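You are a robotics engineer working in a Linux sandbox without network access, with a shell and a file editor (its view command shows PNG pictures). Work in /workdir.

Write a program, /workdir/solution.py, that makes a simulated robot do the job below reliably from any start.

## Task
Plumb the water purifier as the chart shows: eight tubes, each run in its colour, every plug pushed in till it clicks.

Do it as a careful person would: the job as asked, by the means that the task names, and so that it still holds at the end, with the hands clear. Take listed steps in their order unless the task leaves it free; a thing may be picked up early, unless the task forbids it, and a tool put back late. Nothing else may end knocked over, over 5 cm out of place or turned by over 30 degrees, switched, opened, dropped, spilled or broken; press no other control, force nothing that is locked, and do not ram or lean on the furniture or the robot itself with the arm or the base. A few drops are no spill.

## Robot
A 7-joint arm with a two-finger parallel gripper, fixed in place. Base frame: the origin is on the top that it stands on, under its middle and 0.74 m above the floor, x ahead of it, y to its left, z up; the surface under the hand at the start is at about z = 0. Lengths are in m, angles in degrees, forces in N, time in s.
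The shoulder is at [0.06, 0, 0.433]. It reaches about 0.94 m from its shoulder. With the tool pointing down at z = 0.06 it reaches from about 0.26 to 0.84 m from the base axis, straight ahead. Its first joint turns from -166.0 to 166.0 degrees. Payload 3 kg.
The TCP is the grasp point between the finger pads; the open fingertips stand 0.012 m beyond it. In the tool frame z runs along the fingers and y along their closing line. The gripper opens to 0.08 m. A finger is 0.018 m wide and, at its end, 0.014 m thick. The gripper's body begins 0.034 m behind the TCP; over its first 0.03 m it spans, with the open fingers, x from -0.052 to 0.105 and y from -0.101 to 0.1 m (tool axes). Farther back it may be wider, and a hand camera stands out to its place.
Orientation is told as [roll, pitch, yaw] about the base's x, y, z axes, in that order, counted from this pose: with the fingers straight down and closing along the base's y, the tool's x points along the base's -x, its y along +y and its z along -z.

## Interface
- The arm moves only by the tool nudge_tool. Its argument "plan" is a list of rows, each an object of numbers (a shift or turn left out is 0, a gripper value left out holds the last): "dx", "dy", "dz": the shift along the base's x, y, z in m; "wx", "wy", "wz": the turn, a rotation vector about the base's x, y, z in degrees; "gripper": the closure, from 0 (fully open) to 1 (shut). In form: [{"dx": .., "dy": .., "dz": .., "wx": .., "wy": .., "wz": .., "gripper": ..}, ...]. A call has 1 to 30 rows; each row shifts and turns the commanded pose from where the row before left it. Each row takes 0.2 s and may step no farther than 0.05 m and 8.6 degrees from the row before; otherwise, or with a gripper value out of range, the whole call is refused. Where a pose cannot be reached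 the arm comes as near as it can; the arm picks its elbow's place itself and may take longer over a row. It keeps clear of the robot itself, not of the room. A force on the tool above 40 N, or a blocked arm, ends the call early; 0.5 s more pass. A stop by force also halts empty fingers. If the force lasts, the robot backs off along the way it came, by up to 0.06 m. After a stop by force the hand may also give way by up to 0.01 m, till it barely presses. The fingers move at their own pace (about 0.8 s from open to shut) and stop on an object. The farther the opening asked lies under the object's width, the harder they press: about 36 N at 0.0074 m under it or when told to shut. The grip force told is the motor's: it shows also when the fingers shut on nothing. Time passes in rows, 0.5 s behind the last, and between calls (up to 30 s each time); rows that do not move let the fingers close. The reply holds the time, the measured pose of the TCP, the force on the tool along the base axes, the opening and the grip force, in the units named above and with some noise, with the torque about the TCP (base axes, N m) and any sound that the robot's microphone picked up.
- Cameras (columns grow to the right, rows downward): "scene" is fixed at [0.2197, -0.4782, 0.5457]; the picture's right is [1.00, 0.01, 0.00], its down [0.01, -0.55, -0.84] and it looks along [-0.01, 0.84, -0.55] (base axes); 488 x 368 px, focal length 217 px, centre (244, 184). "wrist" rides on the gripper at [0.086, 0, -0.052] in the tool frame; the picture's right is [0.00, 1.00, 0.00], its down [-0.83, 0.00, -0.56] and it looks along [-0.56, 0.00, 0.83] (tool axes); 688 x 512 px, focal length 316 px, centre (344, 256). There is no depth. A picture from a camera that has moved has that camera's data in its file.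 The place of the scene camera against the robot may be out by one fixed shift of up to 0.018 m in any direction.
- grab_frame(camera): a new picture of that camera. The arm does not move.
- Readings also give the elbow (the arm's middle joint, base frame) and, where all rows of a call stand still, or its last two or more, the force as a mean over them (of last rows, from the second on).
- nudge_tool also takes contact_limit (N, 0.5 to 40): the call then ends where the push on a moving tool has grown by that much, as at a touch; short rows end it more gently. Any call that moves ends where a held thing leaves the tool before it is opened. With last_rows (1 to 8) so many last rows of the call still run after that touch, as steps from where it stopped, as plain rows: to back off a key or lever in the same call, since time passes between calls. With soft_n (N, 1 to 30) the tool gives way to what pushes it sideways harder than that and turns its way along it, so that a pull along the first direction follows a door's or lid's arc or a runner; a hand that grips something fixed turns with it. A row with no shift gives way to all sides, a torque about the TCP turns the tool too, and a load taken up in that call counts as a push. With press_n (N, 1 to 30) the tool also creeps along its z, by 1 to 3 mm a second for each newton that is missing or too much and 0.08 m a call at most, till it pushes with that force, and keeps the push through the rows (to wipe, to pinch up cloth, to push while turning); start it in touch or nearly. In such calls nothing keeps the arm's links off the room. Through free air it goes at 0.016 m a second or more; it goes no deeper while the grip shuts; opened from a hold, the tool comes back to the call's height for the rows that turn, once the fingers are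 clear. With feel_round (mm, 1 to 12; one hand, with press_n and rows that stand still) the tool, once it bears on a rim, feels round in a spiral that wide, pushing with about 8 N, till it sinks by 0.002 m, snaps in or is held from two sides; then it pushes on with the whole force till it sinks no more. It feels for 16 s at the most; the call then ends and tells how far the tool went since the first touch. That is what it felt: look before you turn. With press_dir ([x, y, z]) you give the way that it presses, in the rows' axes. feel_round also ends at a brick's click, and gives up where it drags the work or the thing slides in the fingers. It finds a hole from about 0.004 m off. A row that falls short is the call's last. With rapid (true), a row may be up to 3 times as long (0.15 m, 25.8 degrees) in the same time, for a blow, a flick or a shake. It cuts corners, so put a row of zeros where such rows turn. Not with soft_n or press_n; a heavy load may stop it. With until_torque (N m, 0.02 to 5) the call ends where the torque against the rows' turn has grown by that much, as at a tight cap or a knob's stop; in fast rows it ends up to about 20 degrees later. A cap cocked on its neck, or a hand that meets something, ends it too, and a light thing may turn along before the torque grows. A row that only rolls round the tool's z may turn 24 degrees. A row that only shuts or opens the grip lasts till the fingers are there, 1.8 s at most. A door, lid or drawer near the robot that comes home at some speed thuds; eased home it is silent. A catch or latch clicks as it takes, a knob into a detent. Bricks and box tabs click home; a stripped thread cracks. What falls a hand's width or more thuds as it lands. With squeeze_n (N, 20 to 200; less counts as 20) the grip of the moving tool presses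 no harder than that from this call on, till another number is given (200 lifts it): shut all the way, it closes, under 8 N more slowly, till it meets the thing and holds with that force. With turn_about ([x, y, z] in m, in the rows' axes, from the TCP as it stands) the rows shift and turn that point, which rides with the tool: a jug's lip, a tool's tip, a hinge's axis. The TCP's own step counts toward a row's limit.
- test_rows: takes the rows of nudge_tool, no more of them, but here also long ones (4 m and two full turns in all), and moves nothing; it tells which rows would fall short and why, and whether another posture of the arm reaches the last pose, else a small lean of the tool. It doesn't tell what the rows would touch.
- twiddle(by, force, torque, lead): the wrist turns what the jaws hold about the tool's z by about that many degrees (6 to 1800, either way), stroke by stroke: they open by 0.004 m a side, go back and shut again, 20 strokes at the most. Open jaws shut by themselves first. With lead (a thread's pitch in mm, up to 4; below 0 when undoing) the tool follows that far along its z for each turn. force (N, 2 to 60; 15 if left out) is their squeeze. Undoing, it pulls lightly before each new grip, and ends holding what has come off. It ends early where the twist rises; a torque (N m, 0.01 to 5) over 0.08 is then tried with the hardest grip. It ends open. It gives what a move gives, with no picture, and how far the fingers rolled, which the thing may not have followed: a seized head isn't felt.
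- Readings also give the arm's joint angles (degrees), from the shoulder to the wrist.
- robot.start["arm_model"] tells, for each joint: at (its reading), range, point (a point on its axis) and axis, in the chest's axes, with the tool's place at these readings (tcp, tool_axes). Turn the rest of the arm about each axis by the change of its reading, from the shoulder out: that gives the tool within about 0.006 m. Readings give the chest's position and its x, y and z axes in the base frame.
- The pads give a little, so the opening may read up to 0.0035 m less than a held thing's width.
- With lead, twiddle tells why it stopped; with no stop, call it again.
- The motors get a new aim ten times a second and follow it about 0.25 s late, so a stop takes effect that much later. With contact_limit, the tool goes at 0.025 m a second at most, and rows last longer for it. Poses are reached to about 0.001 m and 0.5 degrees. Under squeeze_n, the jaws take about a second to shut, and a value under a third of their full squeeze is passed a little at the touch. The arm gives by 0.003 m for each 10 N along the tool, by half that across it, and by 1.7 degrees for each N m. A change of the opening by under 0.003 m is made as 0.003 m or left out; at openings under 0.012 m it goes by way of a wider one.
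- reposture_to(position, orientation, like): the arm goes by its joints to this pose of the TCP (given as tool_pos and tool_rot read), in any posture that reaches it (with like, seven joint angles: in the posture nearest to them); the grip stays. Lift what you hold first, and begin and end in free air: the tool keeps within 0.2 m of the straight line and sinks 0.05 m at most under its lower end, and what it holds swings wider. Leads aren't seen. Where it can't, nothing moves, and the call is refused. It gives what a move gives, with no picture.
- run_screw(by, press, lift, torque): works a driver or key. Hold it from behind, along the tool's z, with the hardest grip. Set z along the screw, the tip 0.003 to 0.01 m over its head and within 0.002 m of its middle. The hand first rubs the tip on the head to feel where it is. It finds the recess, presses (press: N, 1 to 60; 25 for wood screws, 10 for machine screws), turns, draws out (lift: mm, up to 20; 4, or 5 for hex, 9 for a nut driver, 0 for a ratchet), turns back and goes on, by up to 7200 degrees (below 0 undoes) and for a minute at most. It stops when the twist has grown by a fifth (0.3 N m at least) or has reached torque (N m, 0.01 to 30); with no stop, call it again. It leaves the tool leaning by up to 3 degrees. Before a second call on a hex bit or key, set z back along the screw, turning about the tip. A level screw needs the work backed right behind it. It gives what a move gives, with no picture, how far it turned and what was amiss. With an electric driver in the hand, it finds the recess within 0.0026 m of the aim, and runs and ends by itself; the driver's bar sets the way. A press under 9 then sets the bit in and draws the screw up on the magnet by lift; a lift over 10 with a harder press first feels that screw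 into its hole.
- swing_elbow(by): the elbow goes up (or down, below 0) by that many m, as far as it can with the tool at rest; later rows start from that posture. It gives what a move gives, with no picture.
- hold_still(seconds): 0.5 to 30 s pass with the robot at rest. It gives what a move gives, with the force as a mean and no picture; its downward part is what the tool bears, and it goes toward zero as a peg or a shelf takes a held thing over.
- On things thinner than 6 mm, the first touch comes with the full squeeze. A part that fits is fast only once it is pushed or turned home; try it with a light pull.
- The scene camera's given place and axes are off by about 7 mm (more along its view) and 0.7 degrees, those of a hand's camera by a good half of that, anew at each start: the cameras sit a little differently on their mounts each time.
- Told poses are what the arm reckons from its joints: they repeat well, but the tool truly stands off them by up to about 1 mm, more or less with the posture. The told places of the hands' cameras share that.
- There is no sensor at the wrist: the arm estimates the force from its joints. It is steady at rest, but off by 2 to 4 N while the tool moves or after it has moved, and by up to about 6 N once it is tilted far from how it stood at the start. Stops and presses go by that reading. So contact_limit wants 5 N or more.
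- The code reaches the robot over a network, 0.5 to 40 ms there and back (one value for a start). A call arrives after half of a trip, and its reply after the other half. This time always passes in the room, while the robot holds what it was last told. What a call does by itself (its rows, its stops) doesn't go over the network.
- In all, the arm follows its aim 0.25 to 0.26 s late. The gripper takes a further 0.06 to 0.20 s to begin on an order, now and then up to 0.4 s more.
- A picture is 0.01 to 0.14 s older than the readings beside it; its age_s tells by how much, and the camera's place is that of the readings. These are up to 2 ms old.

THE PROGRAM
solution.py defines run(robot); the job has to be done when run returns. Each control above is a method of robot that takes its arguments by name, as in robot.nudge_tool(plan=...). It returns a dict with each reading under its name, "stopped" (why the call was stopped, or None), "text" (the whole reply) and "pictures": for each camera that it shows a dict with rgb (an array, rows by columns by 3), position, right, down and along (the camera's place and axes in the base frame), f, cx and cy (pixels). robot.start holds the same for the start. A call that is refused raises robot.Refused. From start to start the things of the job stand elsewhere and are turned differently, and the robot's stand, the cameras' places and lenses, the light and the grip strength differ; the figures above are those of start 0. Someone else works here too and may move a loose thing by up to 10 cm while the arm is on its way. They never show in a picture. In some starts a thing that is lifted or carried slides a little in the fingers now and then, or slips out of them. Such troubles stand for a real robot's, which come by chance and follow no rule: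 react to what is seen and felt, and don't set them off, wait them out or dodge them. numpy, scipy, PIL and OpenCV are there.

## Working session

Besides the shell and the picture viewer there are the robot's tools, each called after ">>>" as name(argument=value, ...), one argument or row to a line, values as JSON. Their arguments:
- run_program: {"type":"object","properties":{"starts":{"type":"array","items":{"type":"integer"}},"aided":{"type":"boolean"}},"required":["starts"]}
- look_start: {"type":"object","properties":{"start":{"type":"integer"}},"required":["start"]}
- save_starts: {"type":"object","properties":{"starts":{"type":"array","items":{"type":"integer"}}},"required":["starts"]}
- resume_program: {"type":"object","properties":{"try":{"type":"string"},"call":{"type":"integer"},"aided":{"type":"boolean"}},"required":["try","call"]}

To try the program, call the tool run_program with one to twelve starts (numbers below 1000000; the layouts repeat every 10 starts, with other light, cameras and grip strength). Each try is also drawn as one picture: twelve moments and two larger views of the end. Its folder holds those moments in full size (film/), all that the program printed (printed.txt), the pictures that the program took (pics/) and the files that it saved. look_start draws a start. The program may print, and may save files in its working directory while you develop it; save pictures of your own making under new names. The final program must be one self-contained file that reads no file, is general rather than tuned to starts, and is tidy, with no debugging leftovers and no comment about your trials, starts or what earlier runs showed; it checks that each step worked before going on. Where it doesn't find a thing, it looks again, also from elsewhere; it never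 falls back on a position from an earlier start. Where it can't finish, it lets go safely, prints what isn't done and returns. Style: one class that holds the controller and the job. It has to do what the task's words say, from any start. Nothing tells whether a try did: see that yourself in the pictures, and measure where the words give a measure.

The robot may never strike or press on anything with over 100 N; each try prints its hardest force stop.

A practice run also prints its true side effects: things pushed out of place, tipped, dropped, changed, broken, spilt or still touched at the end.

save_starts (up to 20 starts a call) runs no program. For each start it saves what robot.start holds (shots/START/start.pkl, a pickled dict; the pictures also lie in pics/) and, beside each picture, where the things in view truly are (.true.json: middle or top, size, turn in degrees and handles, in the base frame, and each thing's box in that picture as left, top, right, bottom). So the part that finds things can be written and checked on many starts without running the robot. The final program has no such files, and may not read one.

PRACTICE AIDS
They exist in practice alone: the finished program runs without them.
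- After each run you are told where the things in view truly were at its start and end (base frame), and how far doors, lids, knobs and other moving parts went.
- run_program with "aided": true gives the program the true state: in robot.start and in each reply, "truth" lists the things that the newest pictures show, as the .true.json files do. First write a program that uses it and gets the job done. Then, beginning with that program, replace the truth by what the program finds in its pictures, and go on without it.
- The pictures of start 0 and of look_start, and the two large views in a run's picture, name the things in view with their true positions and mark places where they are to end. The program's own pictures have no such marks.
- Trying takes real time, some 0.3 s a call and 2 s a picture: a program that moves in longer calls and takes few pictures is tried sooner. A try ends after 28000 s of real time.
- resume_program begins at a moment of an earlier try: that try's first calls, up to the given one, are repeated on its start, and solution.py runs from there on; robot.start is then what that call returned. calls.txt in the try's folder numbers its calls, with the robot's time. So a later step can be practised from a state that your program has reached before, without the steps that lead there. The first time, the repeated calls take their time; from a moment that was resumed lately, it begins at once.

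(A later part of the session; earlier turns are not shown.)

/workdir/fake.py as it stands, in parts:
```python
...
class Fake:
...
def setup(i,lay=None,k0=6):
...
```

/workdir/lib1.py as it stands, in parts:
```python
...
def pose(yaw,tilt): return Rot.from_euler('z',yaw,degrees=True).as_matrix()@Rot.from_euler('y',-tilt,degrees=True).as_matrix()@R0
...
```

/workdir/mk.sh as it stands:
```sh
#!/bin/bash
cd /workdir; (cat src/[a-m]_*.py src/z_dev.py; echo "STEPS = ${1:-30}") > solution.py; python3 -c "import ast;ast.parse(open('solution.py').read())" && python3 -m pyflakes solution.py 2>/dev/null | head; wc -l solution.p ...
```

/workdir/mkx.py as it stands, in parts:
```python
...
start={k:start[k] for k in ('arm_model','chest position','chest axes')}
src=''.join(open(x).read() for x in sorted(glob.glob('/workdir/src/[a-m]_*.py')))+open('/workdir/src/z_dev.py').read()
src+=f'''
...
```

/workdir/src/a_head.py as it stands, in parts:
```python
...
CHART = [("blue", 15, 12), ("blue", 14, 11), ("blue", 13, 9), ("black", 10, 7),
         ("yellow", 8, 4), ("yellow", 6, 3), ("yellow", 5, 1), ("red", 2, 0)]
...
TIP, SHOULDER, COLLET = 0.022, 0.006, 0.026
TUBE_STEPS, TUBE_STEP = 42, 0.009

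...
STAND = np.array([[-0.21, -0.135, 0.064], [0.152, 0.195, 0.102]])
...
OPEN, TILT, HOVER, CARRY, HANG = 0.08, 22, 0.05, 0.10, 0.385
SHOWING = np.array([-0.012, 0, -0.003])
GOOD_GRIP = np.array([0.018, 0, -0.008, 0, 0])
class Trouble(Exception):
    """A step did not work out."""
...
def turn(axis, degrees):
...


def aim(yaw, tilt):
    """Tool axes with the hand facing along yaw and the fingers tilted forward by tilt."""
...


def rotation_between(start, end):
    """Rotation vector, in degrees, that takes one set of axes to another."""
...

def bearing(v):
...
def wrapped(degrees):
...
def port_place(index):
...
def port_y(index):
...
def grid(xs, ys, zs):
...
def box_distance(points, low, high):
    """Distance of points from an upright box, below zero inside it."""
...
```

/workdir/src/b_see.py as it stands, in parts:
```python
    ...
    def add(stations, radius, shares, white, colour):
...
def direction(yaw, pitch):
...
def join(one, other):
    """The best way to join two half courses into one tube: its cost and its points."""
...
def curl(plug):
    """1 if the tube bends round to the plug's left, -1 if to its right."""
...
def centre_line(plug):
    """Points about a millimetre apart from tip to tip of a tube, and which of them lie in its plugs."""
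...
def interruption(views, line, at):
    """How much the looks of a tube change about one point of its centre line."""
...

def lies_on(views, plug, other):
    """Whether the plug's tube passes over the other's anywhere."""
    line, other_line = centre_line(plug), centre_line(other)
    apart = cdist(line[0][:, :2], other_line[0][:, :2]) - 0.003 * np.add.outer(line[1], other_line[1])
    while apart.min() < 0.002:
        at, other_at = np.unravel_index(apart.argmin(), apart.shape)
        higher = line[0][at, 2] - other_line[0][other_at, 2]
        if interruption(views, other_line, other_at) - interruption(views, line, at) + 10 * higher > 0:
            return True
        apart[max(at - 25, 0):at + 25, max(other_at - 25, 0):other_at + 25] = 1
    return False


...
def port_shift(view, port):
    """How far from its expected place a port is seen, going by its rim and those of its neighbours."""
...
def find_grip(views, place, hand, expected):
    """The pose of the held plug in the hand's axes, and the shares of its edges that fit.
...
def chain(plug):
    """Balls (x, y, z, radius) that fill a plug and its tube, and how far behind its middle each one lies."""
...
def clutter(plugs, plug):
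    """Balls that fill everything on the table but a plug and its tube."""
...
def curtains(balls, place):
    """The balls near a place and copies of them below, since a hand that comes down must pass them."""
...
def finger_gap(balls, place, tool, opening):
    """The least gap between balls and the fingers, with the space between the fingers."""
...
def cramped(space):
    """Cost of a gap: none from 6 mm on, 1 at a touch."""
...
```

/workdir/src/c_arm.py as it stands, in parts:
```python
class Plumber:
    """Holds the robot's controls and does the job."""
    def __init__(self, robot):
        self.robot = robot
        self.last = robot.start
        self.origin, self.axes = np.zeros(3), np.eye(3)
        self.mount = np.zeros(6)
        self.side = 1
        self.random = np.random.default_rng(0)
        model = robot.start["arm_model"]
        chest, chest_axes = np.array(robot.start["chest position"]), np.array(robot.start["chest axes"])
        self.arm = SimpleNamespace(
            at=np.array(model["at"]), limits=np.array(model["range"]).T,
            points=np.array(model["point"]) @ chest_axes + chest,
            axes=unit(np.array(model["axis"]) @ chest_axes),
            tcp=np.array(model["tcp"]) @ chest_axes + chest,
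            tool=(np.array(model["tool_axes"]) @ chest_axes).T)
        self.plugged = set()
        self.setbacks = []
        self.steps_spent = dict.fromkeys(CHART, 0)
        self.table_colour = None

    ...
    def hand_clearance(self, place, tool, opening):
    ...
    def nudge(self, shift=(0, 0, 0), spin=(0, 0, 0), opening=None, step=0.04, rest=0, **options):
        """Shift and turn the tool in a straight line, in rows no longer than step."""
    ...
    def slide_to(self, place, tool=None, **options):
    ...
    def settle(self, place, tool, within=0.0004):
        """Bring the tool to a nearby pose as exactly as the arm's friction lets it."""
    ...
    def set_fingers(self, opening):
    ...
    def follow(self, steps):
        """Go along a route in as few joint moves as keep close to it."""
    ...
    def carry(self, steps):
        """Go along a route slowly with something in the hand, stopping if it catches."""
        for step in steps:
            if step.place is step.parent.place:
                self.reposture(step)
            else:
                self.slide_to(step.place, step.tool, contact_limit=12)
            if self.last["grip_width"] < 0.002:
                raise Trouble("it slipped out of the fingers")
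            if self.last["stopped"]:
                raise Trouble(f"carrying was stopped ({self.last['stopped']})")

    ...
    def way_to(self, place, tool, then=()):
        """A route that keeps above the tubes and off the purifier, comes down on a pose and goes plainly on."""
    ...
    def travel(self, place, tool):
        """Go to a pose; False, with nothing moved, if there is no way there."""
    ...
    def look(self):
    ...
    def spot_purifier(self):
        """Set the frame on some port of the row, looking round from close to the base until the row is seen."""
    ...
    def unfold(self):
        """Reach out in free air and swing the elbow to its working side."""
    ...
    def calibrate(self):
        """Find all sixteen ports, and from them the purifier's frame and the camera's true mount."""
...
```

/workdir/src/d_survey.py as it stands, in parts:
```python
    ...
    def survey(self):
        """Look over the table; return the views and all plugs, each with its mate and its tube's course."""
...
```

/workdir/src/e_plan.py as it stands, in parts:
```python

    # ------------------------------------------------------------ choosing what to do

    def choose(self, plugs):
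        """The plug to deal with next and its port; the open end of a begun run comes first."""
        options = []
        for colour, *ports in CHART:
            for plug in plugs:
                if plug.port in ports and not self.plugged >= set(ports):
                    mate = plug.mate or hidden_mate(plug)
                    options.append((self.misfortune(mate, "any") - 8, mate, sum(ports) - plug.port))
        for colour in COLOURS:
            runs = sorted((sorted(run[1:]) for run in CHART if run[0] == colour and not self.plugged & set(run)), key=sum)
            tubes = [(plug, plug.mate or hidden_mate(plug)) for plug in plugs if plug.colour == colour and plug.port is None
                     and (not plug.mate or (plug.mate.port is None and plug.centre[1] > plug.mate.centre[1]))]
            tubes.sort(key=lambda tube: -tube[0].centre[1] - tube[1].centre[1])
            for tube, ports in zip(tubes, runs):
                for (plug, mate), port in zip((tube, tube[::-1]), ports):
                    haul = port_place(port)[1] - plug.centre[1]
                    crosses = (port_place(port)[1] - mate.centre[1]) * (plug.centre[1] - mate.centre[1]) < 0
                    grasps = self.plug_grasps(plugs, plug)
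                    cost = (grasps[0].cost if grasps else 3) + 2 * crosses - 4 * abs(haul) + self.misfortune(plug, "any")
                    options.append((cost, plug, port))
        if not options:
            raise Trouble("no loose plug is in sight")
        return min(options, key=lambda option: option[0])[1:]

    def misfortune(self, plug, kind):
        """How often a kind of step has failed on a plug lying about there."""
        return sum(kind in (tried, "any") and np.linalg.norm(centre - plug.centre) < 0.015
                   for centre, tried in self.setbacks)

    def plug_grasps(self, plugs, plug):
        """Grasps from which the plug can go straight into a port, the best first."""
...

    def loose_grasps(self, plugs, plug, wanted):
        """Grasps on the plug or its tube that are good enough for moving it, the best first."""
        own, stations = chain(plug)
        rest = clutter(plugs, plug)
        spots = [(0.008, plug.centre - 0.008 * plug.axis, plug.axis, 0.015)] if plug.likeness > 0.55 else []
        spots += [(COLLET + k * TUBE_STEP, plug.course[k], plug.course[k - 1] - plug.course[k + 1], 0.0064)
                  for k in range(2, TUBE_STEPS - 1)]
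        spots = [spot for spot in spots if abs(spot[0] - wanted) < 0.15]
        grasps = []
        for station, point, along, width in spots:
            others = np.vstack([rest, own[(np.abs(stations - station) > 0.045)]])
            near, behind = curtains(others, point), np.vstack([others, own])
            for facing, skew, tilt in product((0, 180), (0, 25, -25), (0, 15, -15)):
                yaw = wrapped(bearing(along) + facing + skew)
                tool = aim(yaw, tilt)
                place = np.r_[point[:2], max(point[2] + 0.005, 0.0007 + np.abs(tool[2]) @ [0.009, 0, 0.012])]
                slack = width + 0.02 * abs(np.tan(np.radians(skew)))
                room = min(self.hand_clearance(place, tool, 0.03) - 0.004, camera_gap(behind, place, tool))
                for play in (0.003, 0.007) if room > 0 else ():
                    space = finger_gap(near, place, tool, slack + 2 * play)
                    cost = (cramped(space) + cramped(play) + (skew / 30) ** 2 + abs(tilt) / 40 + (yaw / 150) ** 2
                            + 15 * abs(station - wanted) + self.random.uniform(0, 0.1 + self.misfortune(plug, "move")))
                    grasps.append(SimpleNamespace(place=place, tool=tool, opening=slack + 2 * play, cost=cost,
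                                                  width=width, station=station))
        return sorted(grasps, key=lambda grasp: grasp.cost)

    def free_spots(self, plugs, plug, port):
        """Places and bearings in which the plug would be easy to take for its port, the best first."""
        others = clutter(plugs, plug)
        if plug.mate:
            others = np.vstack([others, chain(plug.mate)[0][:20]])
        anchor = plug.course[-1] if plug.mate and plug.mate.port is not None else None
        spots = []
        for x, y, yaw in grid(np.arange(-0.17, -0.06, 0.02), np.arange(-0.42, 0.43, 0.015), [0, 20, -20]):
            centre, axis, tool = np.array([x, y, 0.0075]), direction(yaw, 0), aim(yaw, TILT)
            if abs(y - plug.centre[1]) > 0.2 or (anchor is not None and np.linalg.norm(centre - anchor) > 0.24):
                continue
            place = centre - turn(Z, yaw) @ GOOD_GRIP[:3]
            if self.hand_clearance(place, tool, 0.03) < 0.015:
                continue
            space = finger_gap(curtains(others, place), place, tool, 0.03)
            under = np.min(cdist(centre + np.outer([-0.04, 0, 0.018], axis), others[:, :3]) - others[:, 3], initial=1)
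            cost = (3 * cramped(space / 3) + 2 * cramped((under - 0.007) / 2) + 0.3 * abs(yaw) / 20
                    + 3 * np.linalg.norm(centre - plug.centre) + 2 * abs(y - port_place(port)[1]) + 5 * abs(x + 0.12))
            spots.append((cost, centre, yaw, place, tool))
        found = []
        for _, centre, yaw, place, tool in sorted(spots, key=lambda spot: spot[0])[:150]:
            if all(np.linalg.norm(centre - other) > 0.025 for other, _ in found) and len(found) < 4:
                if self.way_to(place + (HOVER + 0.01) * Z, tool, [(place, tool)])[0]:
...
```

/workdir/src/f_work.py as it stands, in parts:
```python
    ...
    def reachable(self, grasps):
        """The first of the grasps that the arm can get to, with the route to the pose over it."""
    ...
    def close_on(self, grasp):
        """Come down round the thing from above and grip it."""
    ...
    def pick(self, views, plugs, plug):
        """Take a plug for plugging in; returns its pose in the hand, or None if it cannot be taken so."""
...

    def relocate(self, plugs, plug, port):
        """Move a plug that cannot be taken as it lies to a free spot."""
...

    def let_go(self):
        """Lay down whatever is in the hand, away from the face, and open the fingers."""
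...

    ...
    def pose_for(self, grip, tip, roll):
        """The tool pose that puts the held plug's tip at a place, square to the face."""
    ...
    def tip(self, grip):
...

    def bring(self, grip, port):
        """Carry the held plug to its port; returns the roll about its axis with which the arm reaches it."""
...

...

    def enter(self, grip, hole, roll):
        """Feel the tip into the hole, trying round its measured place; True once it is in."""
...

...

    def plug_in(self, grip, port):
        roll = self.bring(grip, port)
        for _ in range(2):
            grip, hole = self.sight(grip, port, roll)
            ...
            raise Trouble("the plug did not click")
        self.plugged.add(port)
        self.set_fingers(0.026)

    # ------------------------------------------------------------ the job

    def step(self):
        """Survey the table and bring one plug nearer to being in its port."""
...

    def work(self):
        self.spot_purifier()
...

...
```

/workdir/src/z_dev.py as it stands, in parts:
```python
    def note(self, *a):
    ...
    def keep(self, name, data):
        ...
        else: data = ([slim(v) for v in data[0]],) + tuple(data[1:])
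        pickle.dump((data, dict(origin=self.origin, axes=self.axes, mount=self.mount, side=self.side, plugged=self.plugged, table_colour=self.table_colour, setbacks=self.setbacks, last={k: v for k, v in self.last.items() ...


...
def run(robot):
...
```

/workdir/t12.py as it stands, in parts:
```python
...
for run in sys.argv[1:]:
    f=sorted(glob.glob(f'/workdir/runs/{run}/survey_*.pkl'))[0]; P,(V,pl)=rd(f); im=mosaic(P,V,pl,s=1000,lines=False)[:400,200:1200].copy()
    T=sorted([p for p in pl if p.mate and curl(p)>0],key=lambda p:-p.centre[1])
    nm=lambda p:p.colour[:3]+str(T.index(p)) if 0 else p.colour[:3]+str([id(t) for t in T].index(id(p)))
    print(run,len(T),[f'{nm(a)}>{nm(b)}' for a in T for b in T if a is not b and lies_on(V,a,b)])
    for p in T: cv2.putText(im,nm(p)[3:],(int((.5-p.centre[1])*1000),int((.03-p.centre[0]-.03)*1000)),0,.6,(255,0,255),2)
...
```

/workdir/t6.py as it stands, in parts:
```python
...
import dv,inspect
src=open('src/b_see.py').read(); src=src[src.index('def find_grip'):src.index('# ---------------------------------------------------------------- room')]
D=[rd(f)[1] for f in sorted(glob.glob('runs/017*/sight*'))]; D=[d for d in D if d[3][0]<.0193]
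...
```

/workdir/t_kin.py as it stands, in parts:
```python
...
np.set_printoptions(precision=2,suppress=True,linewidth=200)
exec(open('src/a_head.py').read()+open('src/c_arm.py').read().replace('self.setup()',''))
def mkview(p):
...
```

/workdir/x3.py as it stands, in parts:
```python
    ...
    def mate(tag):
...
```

View /workdir/v/a.png

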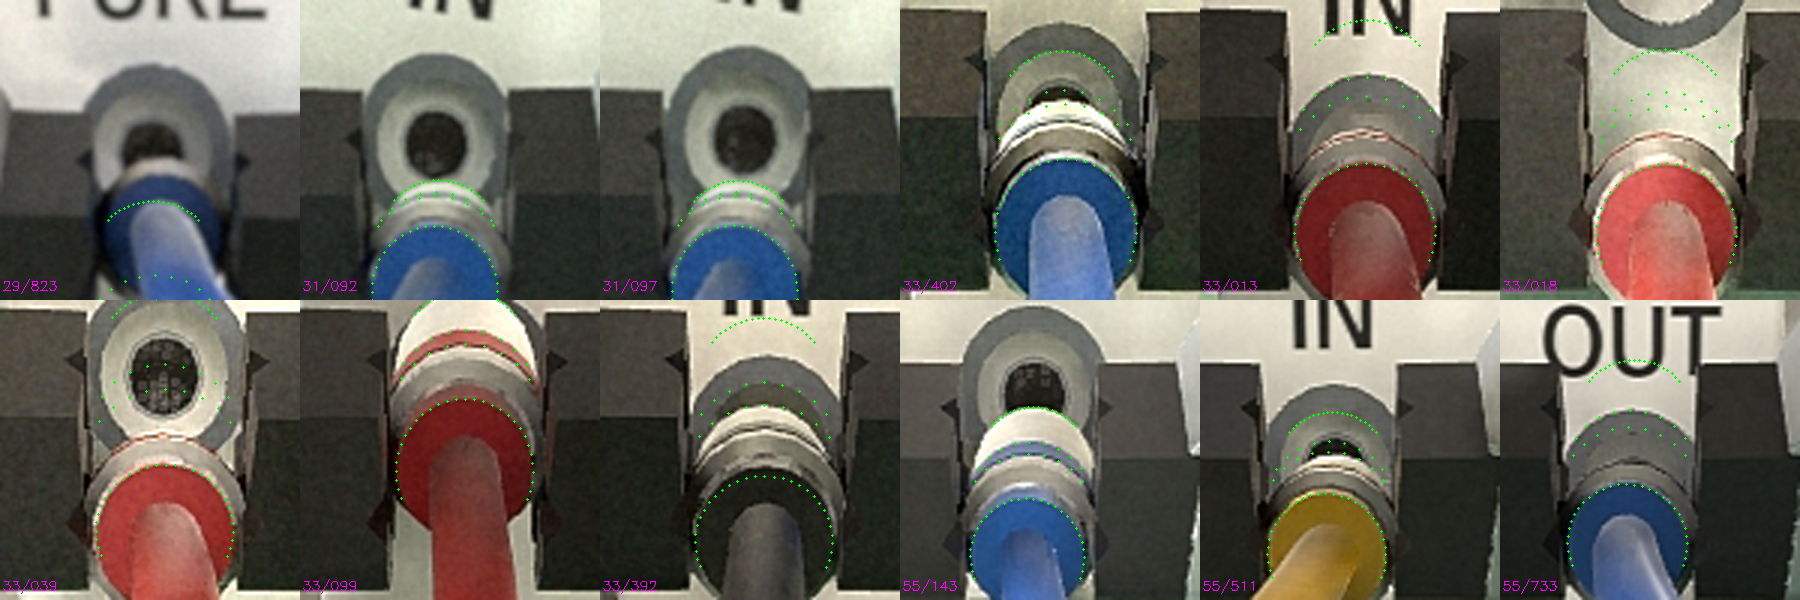

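```bash
cd /workdir; python3 - <<'E'
s=open('src/b_see.py').read()
a=s.index('def lies_on('); b=s.index('\n\n\n',a)
s=s[:a]+'''def overlap(views, plug, other):
    """Above 0 if the plug's tube lies on the other's, below 0 if under it, and 0 if they do not cross."""
    line, other_line = centre_line(plug), centre_line(other)
    apart = cdist(line[0][:, :2], other_line[0][:, :2]) - 0.003 * np.add.outer(line[1], other_line[1])
    votes = 0
    while apart.min() < 0.002:
        at, other_at = np.unravel_index(apart.argmin(), apart.shape)
        higher = line[0][at, 2] - other_line[0][other_at, 2]
        votes += interruption(views, other_line, other_at) - interruption(views, line, at) + 30 * higher
        DBG(plug.colour[:3], other.colour[:3], at, other_at, round(interruption(views, line, at),2), round(interruption(views, other_line, other_at),2), round(higher*1000,1))
        apart[max(at - 25, 0):at + 25, max(other_at - 25, 0):other_at + 25] = 1
    return votes'''+s[b:]
open('src/b_see.py','w').write(s)
s=open('t12.py').read()
s=s.replace("[f'{nm(a)}>{nm(b)}' for a in T for b in T if a is not b and lies_on(V,a,b)]","[f'{nm(a)}/{nm(b)} {o:.1f}' for a,b in combinations(T,2) if (o:=overlap(V,a,b))]").replace("ims=[]","ims=[]; import dv; dv.DBG=lambda *a:print(*a,end=' | ')")
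open('t12.py','w').write(s)
E
python3 t12.py 022_start33 022_start55 022_start31 022_start29
```

```text
yel blu 85 389 0.13 1.29 4.7 | yel blu 274 169 1.03 0.35 -5.8 | yel blu 170 118 0.1 1.21 2.2 | yel blu 365 360 1.23 0.21 -1.8 | 022_start33 8 ['yel0/blu1 0.5']
blu red 104 440 0.1 0.3 10.7 | blu red 294 344 0.48 0.94 3.2 | blu red 155 64 0.33 0.87 12.8 | blu red 234 132 0.84 1.6 15.6 | blu yel 124 335 0.2 1.12 15.7 | blu yel 193 177 0.68 0.98 15.9 | red yel 122 207 1.86 1.18 0.0 | bla yel 84 469 1.37 0.3 -3.8 | bla yel 162 59 0.3 1.4 9.3 | bla yel 225 116 0.75 1.23 11.0 | bla yel 283 350 0.88 1.41 6.9 | blu blu 221 276 0.78 0.79 -0.8 | blu blu 178 317 0.74 0.11 -3.7 | 022_start55 8 ['blu1/red2 3.2', 'blu1/yel3 2.2', 'red2/yel3 -0.7', 'bla4/yel5 1.7', 'blu6/blu7 -0.8']
yel blu 405 396 0.06 1.12 6.3 | yel blu 112 74 0.12 1.09 8.2 | yel blu 356 82 1.01 1.18 -1.2 | yel blu 59 375 0.11 1.07 5.8 | bla yel 188 344 0.46 0.87 6.7 | 022_start31 8 ['yel0/blu1 3.7', 'bla4/yel5 0.6']
022_start29 8 []
```

View /workdir/v/a.png

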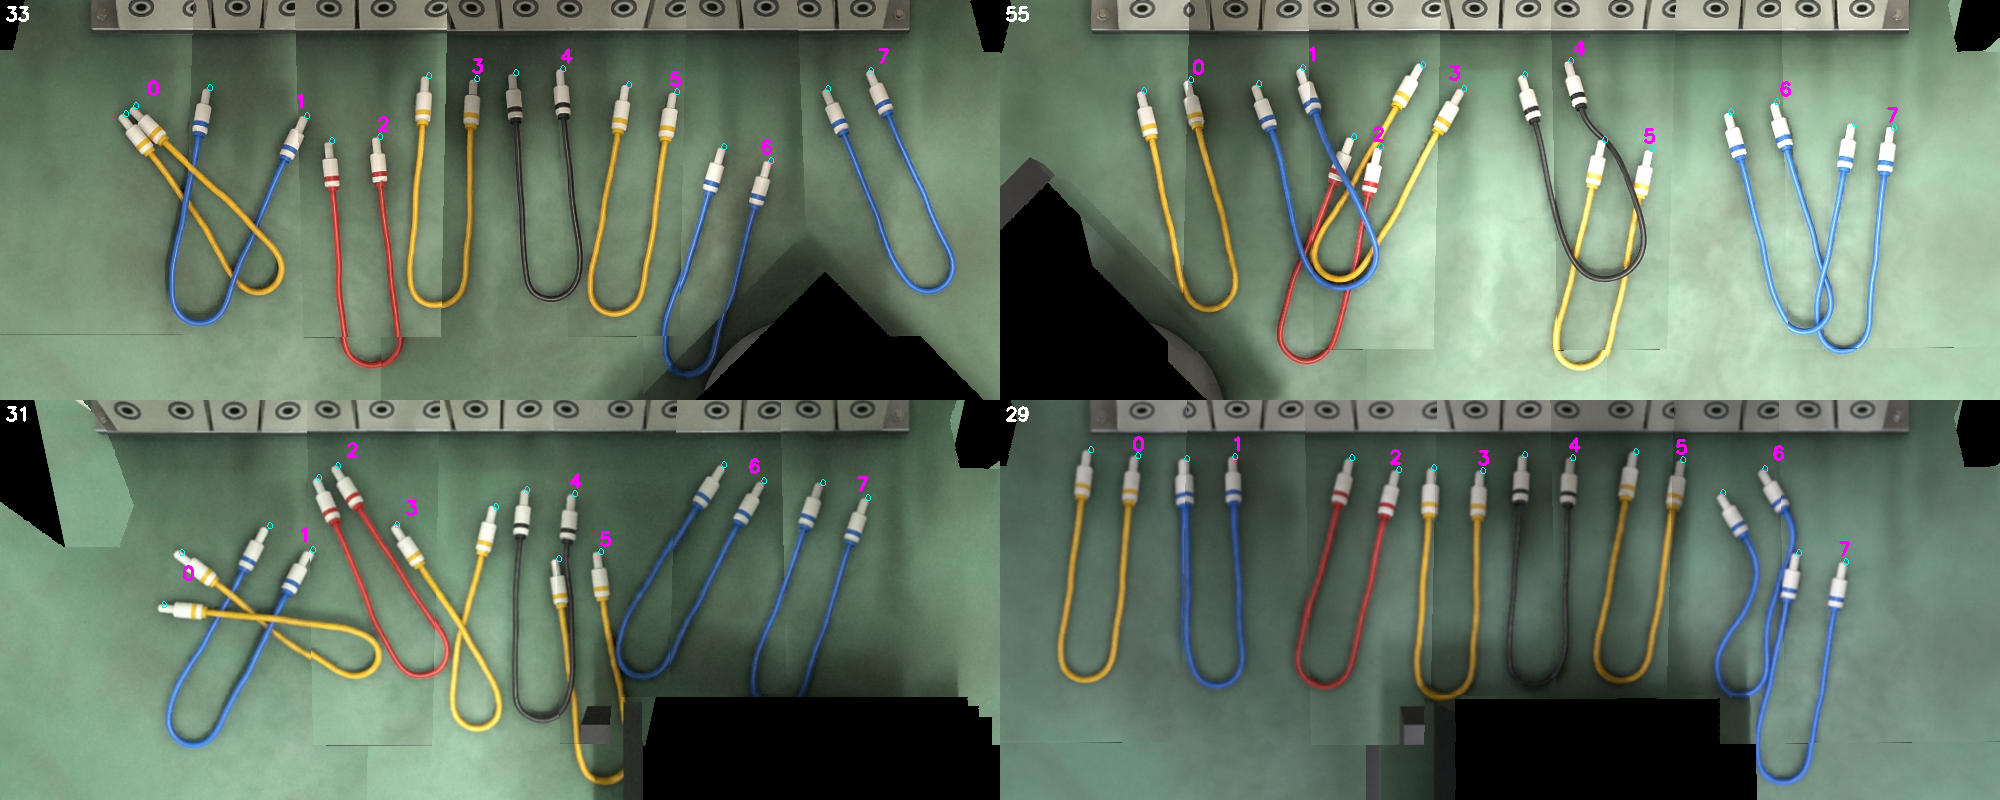

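```bash
cd /workdir; sed -i '/DBG(/d' src/b_see.py; python3 - <<'E'
s=open('src/e_plan.py').read()
keep=s[s.index('    def misfortune('):s.index('    def free_spots(')]
head='''
    # ------------------------------------------------------------ choosing what to do

    def opening_move(self, views, plugs, run):
        """How to begin a run: the plug, its port, where its mate is to land, and the tubes in the way."""
        colour, right, left = run
        tubes = loose_tubes(plugs)
        options = []
        for tube in (tube for tube in tubes if tube.colour == colour):
            covers = [other for other in tubes if other is not tube and overlap(views, other, tube) > 0]
            away = abs(tube.course[:, 1].mean() - port_y((left + right) / 2))
            for plug, port, side in ((tube, right, 1), (tube.mate, left, -1)):
                grasps = self.plug_grasps(plugs, plug)
                effort = min([3] + [grasp.cost for grasp in grasps[:1]]) + self.misfortune(plug, "pick")
                for spread in (0.11, 0.13, 0.15):
                    landing = port_y(port) + side * spread
                    if any(abs(landing - port_y(taken)) < 0.046 for taken in self.plugged):
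                        continue
                    zone = min(port_y(right) + 0.02, landing - 0.035), max(port_y(left) - 0.02, landing + 0.035)
                    in_way = covers + [other for other in tubes if other is not tube and intrudes(other, zone)
                                       and overlap(views, other, tube) <= 0]
                    cost = effort + 2 * len(in_way) + len(covers) + 3 * away + 0.5 * (side < 0) + spread
                    options.append(SimpleNamespace(plug=plug, port=port, landing=landing, zone=zone,
                                                   in_way=in_way, cost=cost))
        if not options:
            raise Trouble(f"no loose {colour} tube is in sight")
        return min(options, key=lambda option: option.cost)

'''
tail='''    def can_pick_at(self, centre, yaw):
        tool = aim(yaw, TILT)
        place = centre - turn(Z, yaw) @ GOOD_GRIP[:3]
        return bool(self.way_to(place + (HOVER + 0.01) * Z, tool, [(place, tool)])[0])

    def best_spots(self, spots):
        """A few of the cheapest spots (cost, centre, yaw) that lie apart and where a plug could be picked up."""
        tried, found = [], []
        for spot in sorted(spots, key=lambda spot: spot[0]):
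            if len(found) < 3 and len(tried) < 25 and all(np.linalg.norm(spot[1] - other) > 0.015 for other in tried):
                tried.append(spot[1])
                if self.can_pick_at(*spot[1:]):
                    found.append(spot)
        return found

    def free_spots(self, plugs, plug, port):
        """Spots in which the open end of a begun run would be easy to take for its port."""
        others = np.vstack([clutter(plugs, plug), chain(plug.mate)[0][:20]])
        anchor, side = port_y(plug.mate.port), np.sign(plug.mate.port - port)
        spots = []
        for x, spread, yaw in grid(np.arange(-0.15, -0.05, 0.015), np.arange(0.04, 0.2, 0.01), [0, 20, 40]):
            centre, yaw = np.array([x, anchor + side * spread, 0.0075]), side * yaw
            axis, tool = direction(yaw, 0), aim(yaw, TILT)
            place = centre - turn(Z, yaw) @ GOOD_GRIP[:3]
            if self.hand_clearance(place, tool, 0.03) > 0.012:
                space = finger_gap(curtains(others, place), place, tool, 0.03)
                under = np.min(cdist(centre + np.outer([-0.04, 0, 0.018], axis), others[:, :3]) - others[:, 3])
                spots.append((3 * cramped(space / 3) + 2 * cramped((under - 0.007) / 2) + 5 * abs(x + 0.09)
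                              + abs(side * yaw - 200 * (spread - 0.04)) / 40 + 10 * max(0, spread - 0.15)
                              + 2 * self.misfortune(SimpleNamespace(centre=centre), "any"), centre, yaw))
        return self.best_spots(spots)

    def parking_spots(self, plugs, tube, runs, zone):
        """Spots for the right plug of a loose tube, off the zone and off those of the runs that precede its own."""
        others = np.vstack([np.full((1, 4), 9)] + [chain(other)[0] for other in plugs
                                                   if other is not tube and other is not tube.mate])
        own = next((run for run in runs if run[0] == tube.colour), runs[-1])
        later = [(port_y(right) + 0.02, port_y(right) + 0.185) for _, right, _ in runs[:runs.index(own)]]
        legs = grid(np.arange(0.02, -0.22, -0.012), [0, WIDTH], [0])
        spots = []
        for centre in grid([-0.065, -0.09, -0.115], np.arange(-0.52, 0.52 - WIDTH, 0.01), [0.0075]):
            points = centre + legs
            gaps = cdist(points[:, :2], others[:, :2]).min(1) - 0.006
            stand = box_distance(points @ self.axes.T + self.origin, STAND[0] - Z, STAND[1]) < 0.02
            cost = (6 * cramped(gaps / 3).mean() + cramped(gaps[:12:2].min() / 5) + 3 * stand.mean()
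                    + 4 * bool(zone and zone[0] - WIDTH - 0.01 < centre[1] < zone[1] + 0.01)
                    + any(low - WIDTH < centre[1] < high for low, high in later)
                    + abs(centre[1] - port_y(own[1])) + 2 * abs(centre[0] + 0.08) + 5 * max(0, abs(centre[1]) - 0.45)
                    + self.misfortune(SimpleNamespace(centre=centre), "any"))
            spots.append((cost, centre, 0))
        return self.best_spots(spots)
'''
open('src/e_plan.py','w').write(head+keep+tail)
open('src/b_see.py','a').write('''

def loose_tubes(plugs):
    """The tubes with neither end in a port, each given by its right plug."""
    return [plug for plug in plugs if plug.port is None and plug.mate.port is None and curl(plug) > 0]


def intrudes(tube, zone):
    """Whether a tube lies where a loop between two places along the row would come down on it."""
    x, y, _ = centre_line(tube)[0].T
    return ((x > -0.22) & (y > zone[0]) & (y < zone[1])).sum() > 20
''')
def sub(f,a,b,n=1):
    s=open(f).read(); assert a in s,(f,a); open(f,'w').write(s.replace(a,b,n))
sub('src/a_head.py','TUBE_STEPS, TUBE_STEP = 42, 0.009','TUBE_STEPS, TUBE_STEP, WIDTH = 42, 0.009, 0.06')
s=open('src/f_work.py').read()
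a=s.index('    def relocate('); b=s.index('    def let_go(')
s=s[:a]+'''    def hauls(self, place, tool, side, goal, goal_tool, landing, station):
        """Ways to lift a loose tube till it hangs clear, and to land its far plug at y = landing.

        The tube is held `station` behind its near plug and bends round to `side`; the highest way comes first.
        """
        shrink = max(0.65, 1 - 1.5 * station)
        for top, ahead, turned in product((HANG, HANG - 0.04, HANG - 0.1), (0, 0.04, 0.08), (0, 1)):
            top, x, y = top * shrink, goal[0] + ahead, place[1] - 0.04 * side
            half = turn(rotation_between(tool, goal_tool), turned / 2) @ tool
            yield [(place + [min(0, -0.06 - place[0]), 0, 0.04], tool),
                   (np.r_[np.clip(place[0], -0.13, -0.065), y, 0.2 * shrink], half),
                   (np.r_[x, y, top], goal_tool if turned else tool),
                   (np.r_[x, landing - 0.06 * side, top], goal_tool),
                   (np.r_[goal[0] + ahead / 2, landing - 0.06 * side, min(top - 0.01, 0.31 * shrink)], goal_tool),
                   (np.r_[goal[0], landing - 0.12 * side, 0.16 * shrink], goal_tool)]

    def shift(self, grasp, approach, route):
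        """Grip a plug or tube, carry it along a route and let go of it."""
        self.follow(approach)
        self.close_on(grasp)
        self.carry(route)
        self.set_fingers(0.028)

    def moved_grasp(self, grasp, plug, centre, yaw, share):
        """The tool pose that lays the gripped plug down at a spot, turned by a share of the way to yaw."""
        lead = plug.centre + 0.02 * plug.axis - grasp.place
        spin = turn(Z, share * wrapped(yaw - bearing(lead)))
        return np.r_[(centre + spin @ (grasp.place - plug.centre))[:2], 0.02], spin @ grasp.tool

    def park(self, plugs, tube, spots):
        """Lift a loose tube clear of the others and lay it down in one of the spots."""
        grasps = self.loose_grasps(plugs, tube) + self.loose_grasps(plugs, tube.mate)
        for grasp, approach, bottom in self.reachable(sorted(grasps, key=lambda grasp: grasp.cost)):
            side = curl(grasp.plug)
            for share, (cost, centre, _) in product((1, 0.5), spots):
                centre = centre + (side < 0) * WIDTH * Y
                place, tool = self.moved_grasp(grasp, grasp.plug, centre, 0, share)
                for poses in self.hauls(grasp.place, grasp.tool, side, place, tool, centre[1] + side * WIDTH,
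                                        grasp.station):
                    route = self.route(poses + [(place + 0.03 * Z, tool), (place, tool)], bottom)
                    if route:
                        self.note('PARK', tube.colour, grasp.plug.pose, 'st', round(grasp.station, 3), 'g', round(grasp.cost, 1), 'to', centre[:2], 'c', round(cost, 1), 'top', round(poses[2][0][2], 2), share)
                        return self.shift(grasp, approach, route)
        raise Trouble("no way was found to move the tube")

    def relocate(self, plugs, plug, port):
        """Move the open end of a begun run to where it can be taken."""
        spots = self.free_spots(plugs, plug, port)
        for grasp, approach, bottom in self.reachable(self.loose_grasps(plugs, plug)):
            height = min(0.07 + 0.6 * grasp.station, 0.14)
            for share, (cost, centre, yaw) in product((1, 0.5), spots):
                place, tool = self.moved_grasp(grasp, plug, centre, yaw, share)
                route = self.route([(np.r_[min(grasp.place[0], -0.06), grasp.place[1], height], grasp.tool),
                                    (np.r_[place[:2], height], tool), (place, tool)], bottom)
                if route:
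                    self.note('MOVE', plug.pose, 'st', round(grasp.station, 3), 'g', round(grasp.cost, 1), 'to', centre[:2], yaw, 'c', round(cost, 1), share)
                    return self.shift(grasp, approach, route)
        raise Trouble("no way was found to move the plug")

'''+s[b:]
a=s.index('    def bring('); b=s.index('    def enter(')
s=s[:a]+'''    def bring(self, grip, plug, port, landing):
        """Carry the held plug to its port; returns the roll about its axis with which the arm reaches it.

        If the tube's far plug is to land somewhere else than it lies, the tube is lifted clear on the way.
        """
        for roll in (0, 8, -8, 15, -15, 20, -20):
            place, tool = self.pose_for(grip, port_place(port) + SHOWING, roll)
            ending = [(place + [-0.01, 0, 0.02], tool), (place, tool), (place + 0.035 * X, tool)]
            if not self.way_to(*ending[0], ending[1:])[0]:
                continue
            lifted = np.r_[min(self.place[0], -0.07), self.place[1], CARRY]
            ways = [[(self.place + [max(lifted[0] - self.place[0], -0.02), 0, 0.03], self.tool), (lifted, self.tool),
                     (np.r_[-0.09, place[1], CARRY], tool)]]
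            if landing is not None and (abs(plug.mate.centre[1] - landing) > 0.04 or abs(wrapped(plug.pose[3])) > 45):
                ways = [*self.hauls(self.place, self.tool, curl(plug), place, tool, landing, 0), *ways]
            for poses in ways:
                steps = self.route(poses + ending, plain=2)
                if steps:
                    self.note('bring', roll, 'top', round(poses[2][0][2], 2))
                    self.carry(steps[:-1])
                    return roll
        raise Trouble("the port is out of reach")

    def sight(self, grip, port, roll):
        """Hold the plug before the port's dark hole and measure both: (grip, the hole's place)."""
        hole = port_place(port)
        for _ in range(3):
            views = []
            for rise in (0.005, -0.005, 0):
                self.settle(*self.pose_for(grip, hole + SHOWING + rise * Z, roll), 0.002)
                views.append(self.look())
            shift, rims = port_shift(views[-1], port)
            seen, (collet, *band, shoulder) = find_grip(views, self.place, self.hand, grip)
            self.note('sight', (shift * 1000).round(1), np.round(rims, 1), (seen * [1000, 1000, 1000, 1, 1]).round(1), np.round([collet, *band, shoulder], 1), 'diff', ((seen - grip) * [1000, 1000, 1000, 1, 1]).round(1))
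            self.keep('sight', (views, self.place, self.hand, grip, port))
            if sum(rims) > 0.7:
                hole = port_place(port) + shift
            if collet < 0.4 or seen[4] < -9:
                raise Trouble("the plug does not sit well in the hand")
            moved = np.linalg.norm(self.tip(seen) - self.tip(grip))
            grip = seen
            if shoulder > 0.6 and moved < 0.006:
                break
        return grip, hole

'''+s[b:]
s=s.replace('''    def plug_in(self, grip, port):
        roll = self.bring(grip, port)
''','''    def plug_in(self, views, plugs, plug, port, landing=None):
        """Take a plug and push it home in its port; False if it cannot be taken as it lies."""
        grip = self.pick(views, plugs, plug) if self.misfortune(plug, "pick") < 2 else None
        if grip is None:
            return False
        roll = self.bring(grip, plug, port, landing)
''').replace('''        self.plugged.add(port)
        self.set_fingers(0.026)
''','''        self.plugged.add(port)
        self.set_fingers(0.026)
        return True
''')
a=s.index('    def step('); b=s.index('    def work(')
s=s[:a]+'''    def uncover(self, views, plugs, tube):
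        """The tube itself or, if loose tubes lie on it, the uppermost of them."""
        for _ in range(2):
            tube = next((other for other in loose_tubes(plugs)
                         if other is not tube and overlap(views, other, tube) > 0), tube)
        return tube

    def begin_run(self, views, plugs, runs):
        """Clear a tube out of the next run's way, or lay the run's tube ready, or plug in its first end."""
        move = self.opening_move(views, plugs, runs[0])
        self.note('==', move.plug.colour, '->', move.port, 'found', len(plugs), 'cert', round(move.plug.certainty), 'like', round(move.plug.likeness, 2))
        for tube in move.in_way if self.steps_spent[runs[0]] <= 8 else ():
            tube = self.uncover(views, plugs, tube)
            if tube is not move.plug and tube is not move.plug.mate:
                self.trying = tube.centre, "move"
                spots = self.parking_spots(plugs, tube, runs[1:] or runs, move.zone)
                if spots and spots[0][0] < 5 and self.misfortune(tube, "move") < 3:
                    return self.park(plugs, tube, spots)
        self.trying = move.plug.centre, "pick"
        if not self.plug_in(views, plugs, move.plug, move.port, move.landing):
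            tube = move.plug if curl(move.plug) > 0 else move.plug.mate
            self.trying = tube.centre, "move"
            self.park(plugs, tube, self.parking_spots(plugs, tube, runs, None))

    def finish_run(self, views, plugs, runs):
        """Plug in the open end of a begun run, or move it to where it can be taken."""
        _, *ports = runs[0]
        plug = next(plug.mate for plug in plugs if plug.port in ports)
        port = sum(ports) - plug.mate.port
        self.note('==', plug.colour, '=>', port, 'found', len(plugs), 'cert', round(plug.certainty), 'like', round(plug.likeness, 2))
        self.trying = plug.centre, "pick"
        sure = plug.certainty > 14 - 2 * self.steps_spent[runs[0]]
        if not (sure and self.plug_in(views, plugs, plug, port)):
            tube = self.uncover(views, plugs, plug)
            self.trying = tube.centre, "move"
            if tube is plug:
                self.relocate(plugs, plug, port)
            else:
                self.park(plugs, tube, self.parking_spots(plugs, tube, runs, (port_y(ports[0]), port_y(ports[1]) + 0.05)))

    def step(self):
        """Survey the table and bring the first unfinished run one step on; True if there is none."""
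        views, plugs = self.survey()
        self.keep('survey', (views, plugs))
        runs = [run for run in CHART if not self.plugged >= set(run[1:])]
        if not runs:
            return True
        self.steps_spent[runs[0]] += 1
        self.trying = None
        try:
            (self.finish_run if self.plugged & set(runs[0][1:]) else self.begin_run)(views, plugs, runs)
        except Trouble as trouble:
            self.note('TROUBLE', trouble)
            if self.trying:
                self.setbacks.append(self.trying)
            self.let_go()
        return False

'''+s[b:]
open('src/f_work.py','w').write(s)
sub('src/e_plan.py','def loose_grasps(self, plugs, plug, wanted):','def loose_grasps(self, plugs, plug):')
sub('src/e_plan.py','''for k in range(2, TUBE_STEPS - 1)]
        spots = [spot for spot in spots if abs(spot[0] - wanted) < 0.15]
''','''for k in range(2, TUBE_STEPS // 2)]
''')
sub('src/e_plan.py','15 * abs(station - wanted)','15 * station')
sub('src/e_plan.py','width=width, station=station))','width=width, station=station, plug=plug))')
sub('src/c_arm.py','        self.setbacks = []\n','        self.setbacks, self.trying = [], None\n')
sub('src/z_dev.py',"setbacks=self.setbacks,","setbacks=self.setbacks, steps_spent=self.steps_spent,")
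E
cat > t13.py <<'E'
# offline: kinematics of hauls
from fake import *
Plumber.note=lambda s,*a:OUT.append(a)
rng=np.random.default_rng(0)
class F2(Fake):
    def rep(s):
        r=Fake.rep(s); r['grip_width']=.013; s.J4=max(getattr(s,'J4',0),s.q[3]); return r
import fake; fake.Fake=F2
for i in map(int,sys.argv[1:]):
    OUT=[]; F,P=setup(i,None,6); P.spot_purifier(); P.unfold(); P.calibrate(); res=[]; t=time.time()
    for y0,port in ((-.29,15),(-.41,14),(.25,13),(-.07,10),(.03,8),(.35,6),(-.48,5),(.38,2)):
        P.rise(); P.travel(np.r_[-.11,np.clip(y0,-.36,.36),.21],aim(0,-22))
        p=np.r_[rng.uniform(-.13,-.075),y0,.015]; yaw=rng.uniform(-25,25); R=aim(yaw,22)
        way,b=P.way_to(p+HOVER*Z,R,[(p,R)]); r='nopick'
        if way:
            P.follow(way); P.slide_to(p); F.J4=0; F.minclear=1; n=F.n
            pl=SimpleNamespace(pose=np.r_[p,yaw,0],mate=SimpleNamespace(centre=np.r_[0,9,0]),course=np.array([[0,0,0],[0,0,0],[-1,0,0],[0,0,0],[-1,1,0.]]))
            try: P.bring(GOOD_GRIP,pl,port,port_y(port)+.15); r=f'{OUT[-1][1]}/{OUT[-1][3]} J{F.J4:.0f} n{F.n-n} c{F.minclear*1e3:.0f}'; P.nudge(.03*X)
            except Trouble as e: r=str(e)
        res.append(f'{port}:{r}')
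    print(i,' | '.join(res),round(time.time()-t))
E
(python3 t13.py 0 1 2 & python3 t13.py 3 5 9; wait)
```

```text
0 15:0/0.38 J163 n19 c15 | 14:nopick | 13:0/0.38 J160 n26 c15 | 10:0/0.38 J161 n22 c25 | 8:0/0.38 J151 n20 c25 | 6:nopick | 5:0/0.38 J159 n33 c23 | 2:nopick 5
1 15:0/0.38 J166 n19 c15 | 14:0/0.38 J165 n24 c15 | 13:0/0.38 J165 n29 c15 | 10:0/0.38 J157 n21 c14 | 8:0/0.38 J145 n18 c15 | 6:0/0.38 J137 n25 c15 | 5:0/0.38 J162 n35 c15 | 2:0/0.38 J105 n20 c25 7
2 15:nopick | 14:nopick | 13:0/0.38 J162 n28 c15 | 10:0/0.38 J154 n23 c25 | 8:0/0.38 J143 n20 c25 | 6:nopick | 5:nopick | 2:nopick 4
3 15:nopick | 14:0/0.38 J165 n21 c11 | 13:0/0.38 J163 n26 c15 | 10:0/0.38 J161 n19 c25 | 8:0/0.38 J160 n21 c25 | 6:0/0.38 J139 n21 c25 | 5:0/0.38 J160 n33 c25 | 2:0/0.38 J110 n19 c25 6
5 15:0/0.38 J99 n19 c25 | 14:nopick | 13:nopick | 10:0/0.38 J143 n18 c25 | 8:0/0.38 J157 n19 c25 | 6:0/0.38 J165 n20 c-6 | 5:nopick | 2:nopick 4
9 15:0/0.38 J160 n20 c25 | 14:0/0.38 J161 n22 c15 | 13:0/0.38 J161 n29 c15 | 10:0/0.38 J165 n21 c15 | 8:0/0.38 J166 n25 c15 | 6:0/0.38 J158 n22 c16 | 5:0/0.38 J153 n38 c14 | 2:0/0.38 J138 n20 c15 6
```

```bash
cd /workdir; ./mk.sh 34; cat > lg.py <<'E'
import sys,re,glob
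# compact log: lg.py RUN [a:b] [x]
N=lambda l:[float(x) for x in re.findall(r'-?\d+\.?\d*(?:e-?\d+)?',l)]
for d in sorted(glob.glob('/workdir/runs/'+sys.argv[1])):
    out=[]; cur=None; ref=0; tail=[]
    for l in open(d+'/log.txt'):
        l=l.strip(); w=l.split()
        if not w: continue
        if w[0]=='==': cur=[f"{w[-1]} {w[1][:3]}{w[2][0]}{w[3]}"+(f" n{w[5]}" if w[5]!='16' else '')+(f" c{w[7]}" if float(w[7])<15 else '')+(f" l{w[9]}" if float(w[9])<.75 else '')]; out.append(cur)
        elif w[0]=='refused': ref+=1
        elif w[0] in('search','study','frame','down'): pass
        elif cur is None: tail.append(l[:120])
        elif w[0]=='relook': m=N(l); cur.append('@%.0f,%.0f,%.0f,%.0f°'%(m[0]*1e3,m[1]*1e3,m[2]*1e3,(m[3]+180)%360-180))
        elif w[0]=='grasp': float(w[1])>.5 and cur.append(f'g{w[1]}/{w[4]}/{w[6]}')
        elif w[0]=='bring': cur.append(('H' if float(w[3])>.35 else 'L' if float(w[3])<.11 else 'h'+w[3])+(f'r{w[1]}' if w[1]!='0' else ''))
        elif w[0]=='sight': m=N(re.findall(r'\[([^\]]*)\]',l)[2]); cur.append('S%.0f,%.0f,%.0f'%(m[0],m[2],m[4]))
        elif w[0]=='enter': cur.append('e' if float(w[3])>4.5 else 'x')
        elif w[0]=='push': cur.append('OK' if w[1]=='True' else f"no({w[2]},{w[3]},{N(l.split('[')[1])[0]})")
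        elif w[0] in('PARK','MOVE'): m=N(l); cur.append('%s %.0f,%.0f,%.0f,%.0f° st%.0f g%s to %.0f,%.0f '%('PARK '+w[1][:3] if w[0]=='PARK' else 'MOVE',m[0]*1e3,m[1]*1e3,m[2]*1e3,(m[3]+180)%360-180,m[5]*1e3,m[6],m[7]*1e3,m[8]*1e3)+' '.join(map('%g'.__mod__,m[9:])))
        elif len(cur)<25 and cur[-1]!=(t:='|'+l.replace('TROUBLE','T')[:60]): cur.append(t)
    print('#####',d.split('/')[-1],'steps',len(out),'refused',ref,*tail[-6:])
    a,b=(map(int,sys.argv[2].split(':')) if len(sys.argv)>2 else (0,99)); prev=None; k=0
    for c in out[a:b]:
        s=' '.join(c)
        if len(sys.argv)>3 and re.fullmatch(r'\d+ \S+ @\S+ (g\S+ )?\S+ S\S+ e OK',s): print(c[0].split()[1],end=' '); continue
        if prev==s.split(' ',1)[1]: print('"',end=''); continue
        prev=s.split(' ',1)[1]; print(s)
    print()
E
```

```text
1564 solution.py
```

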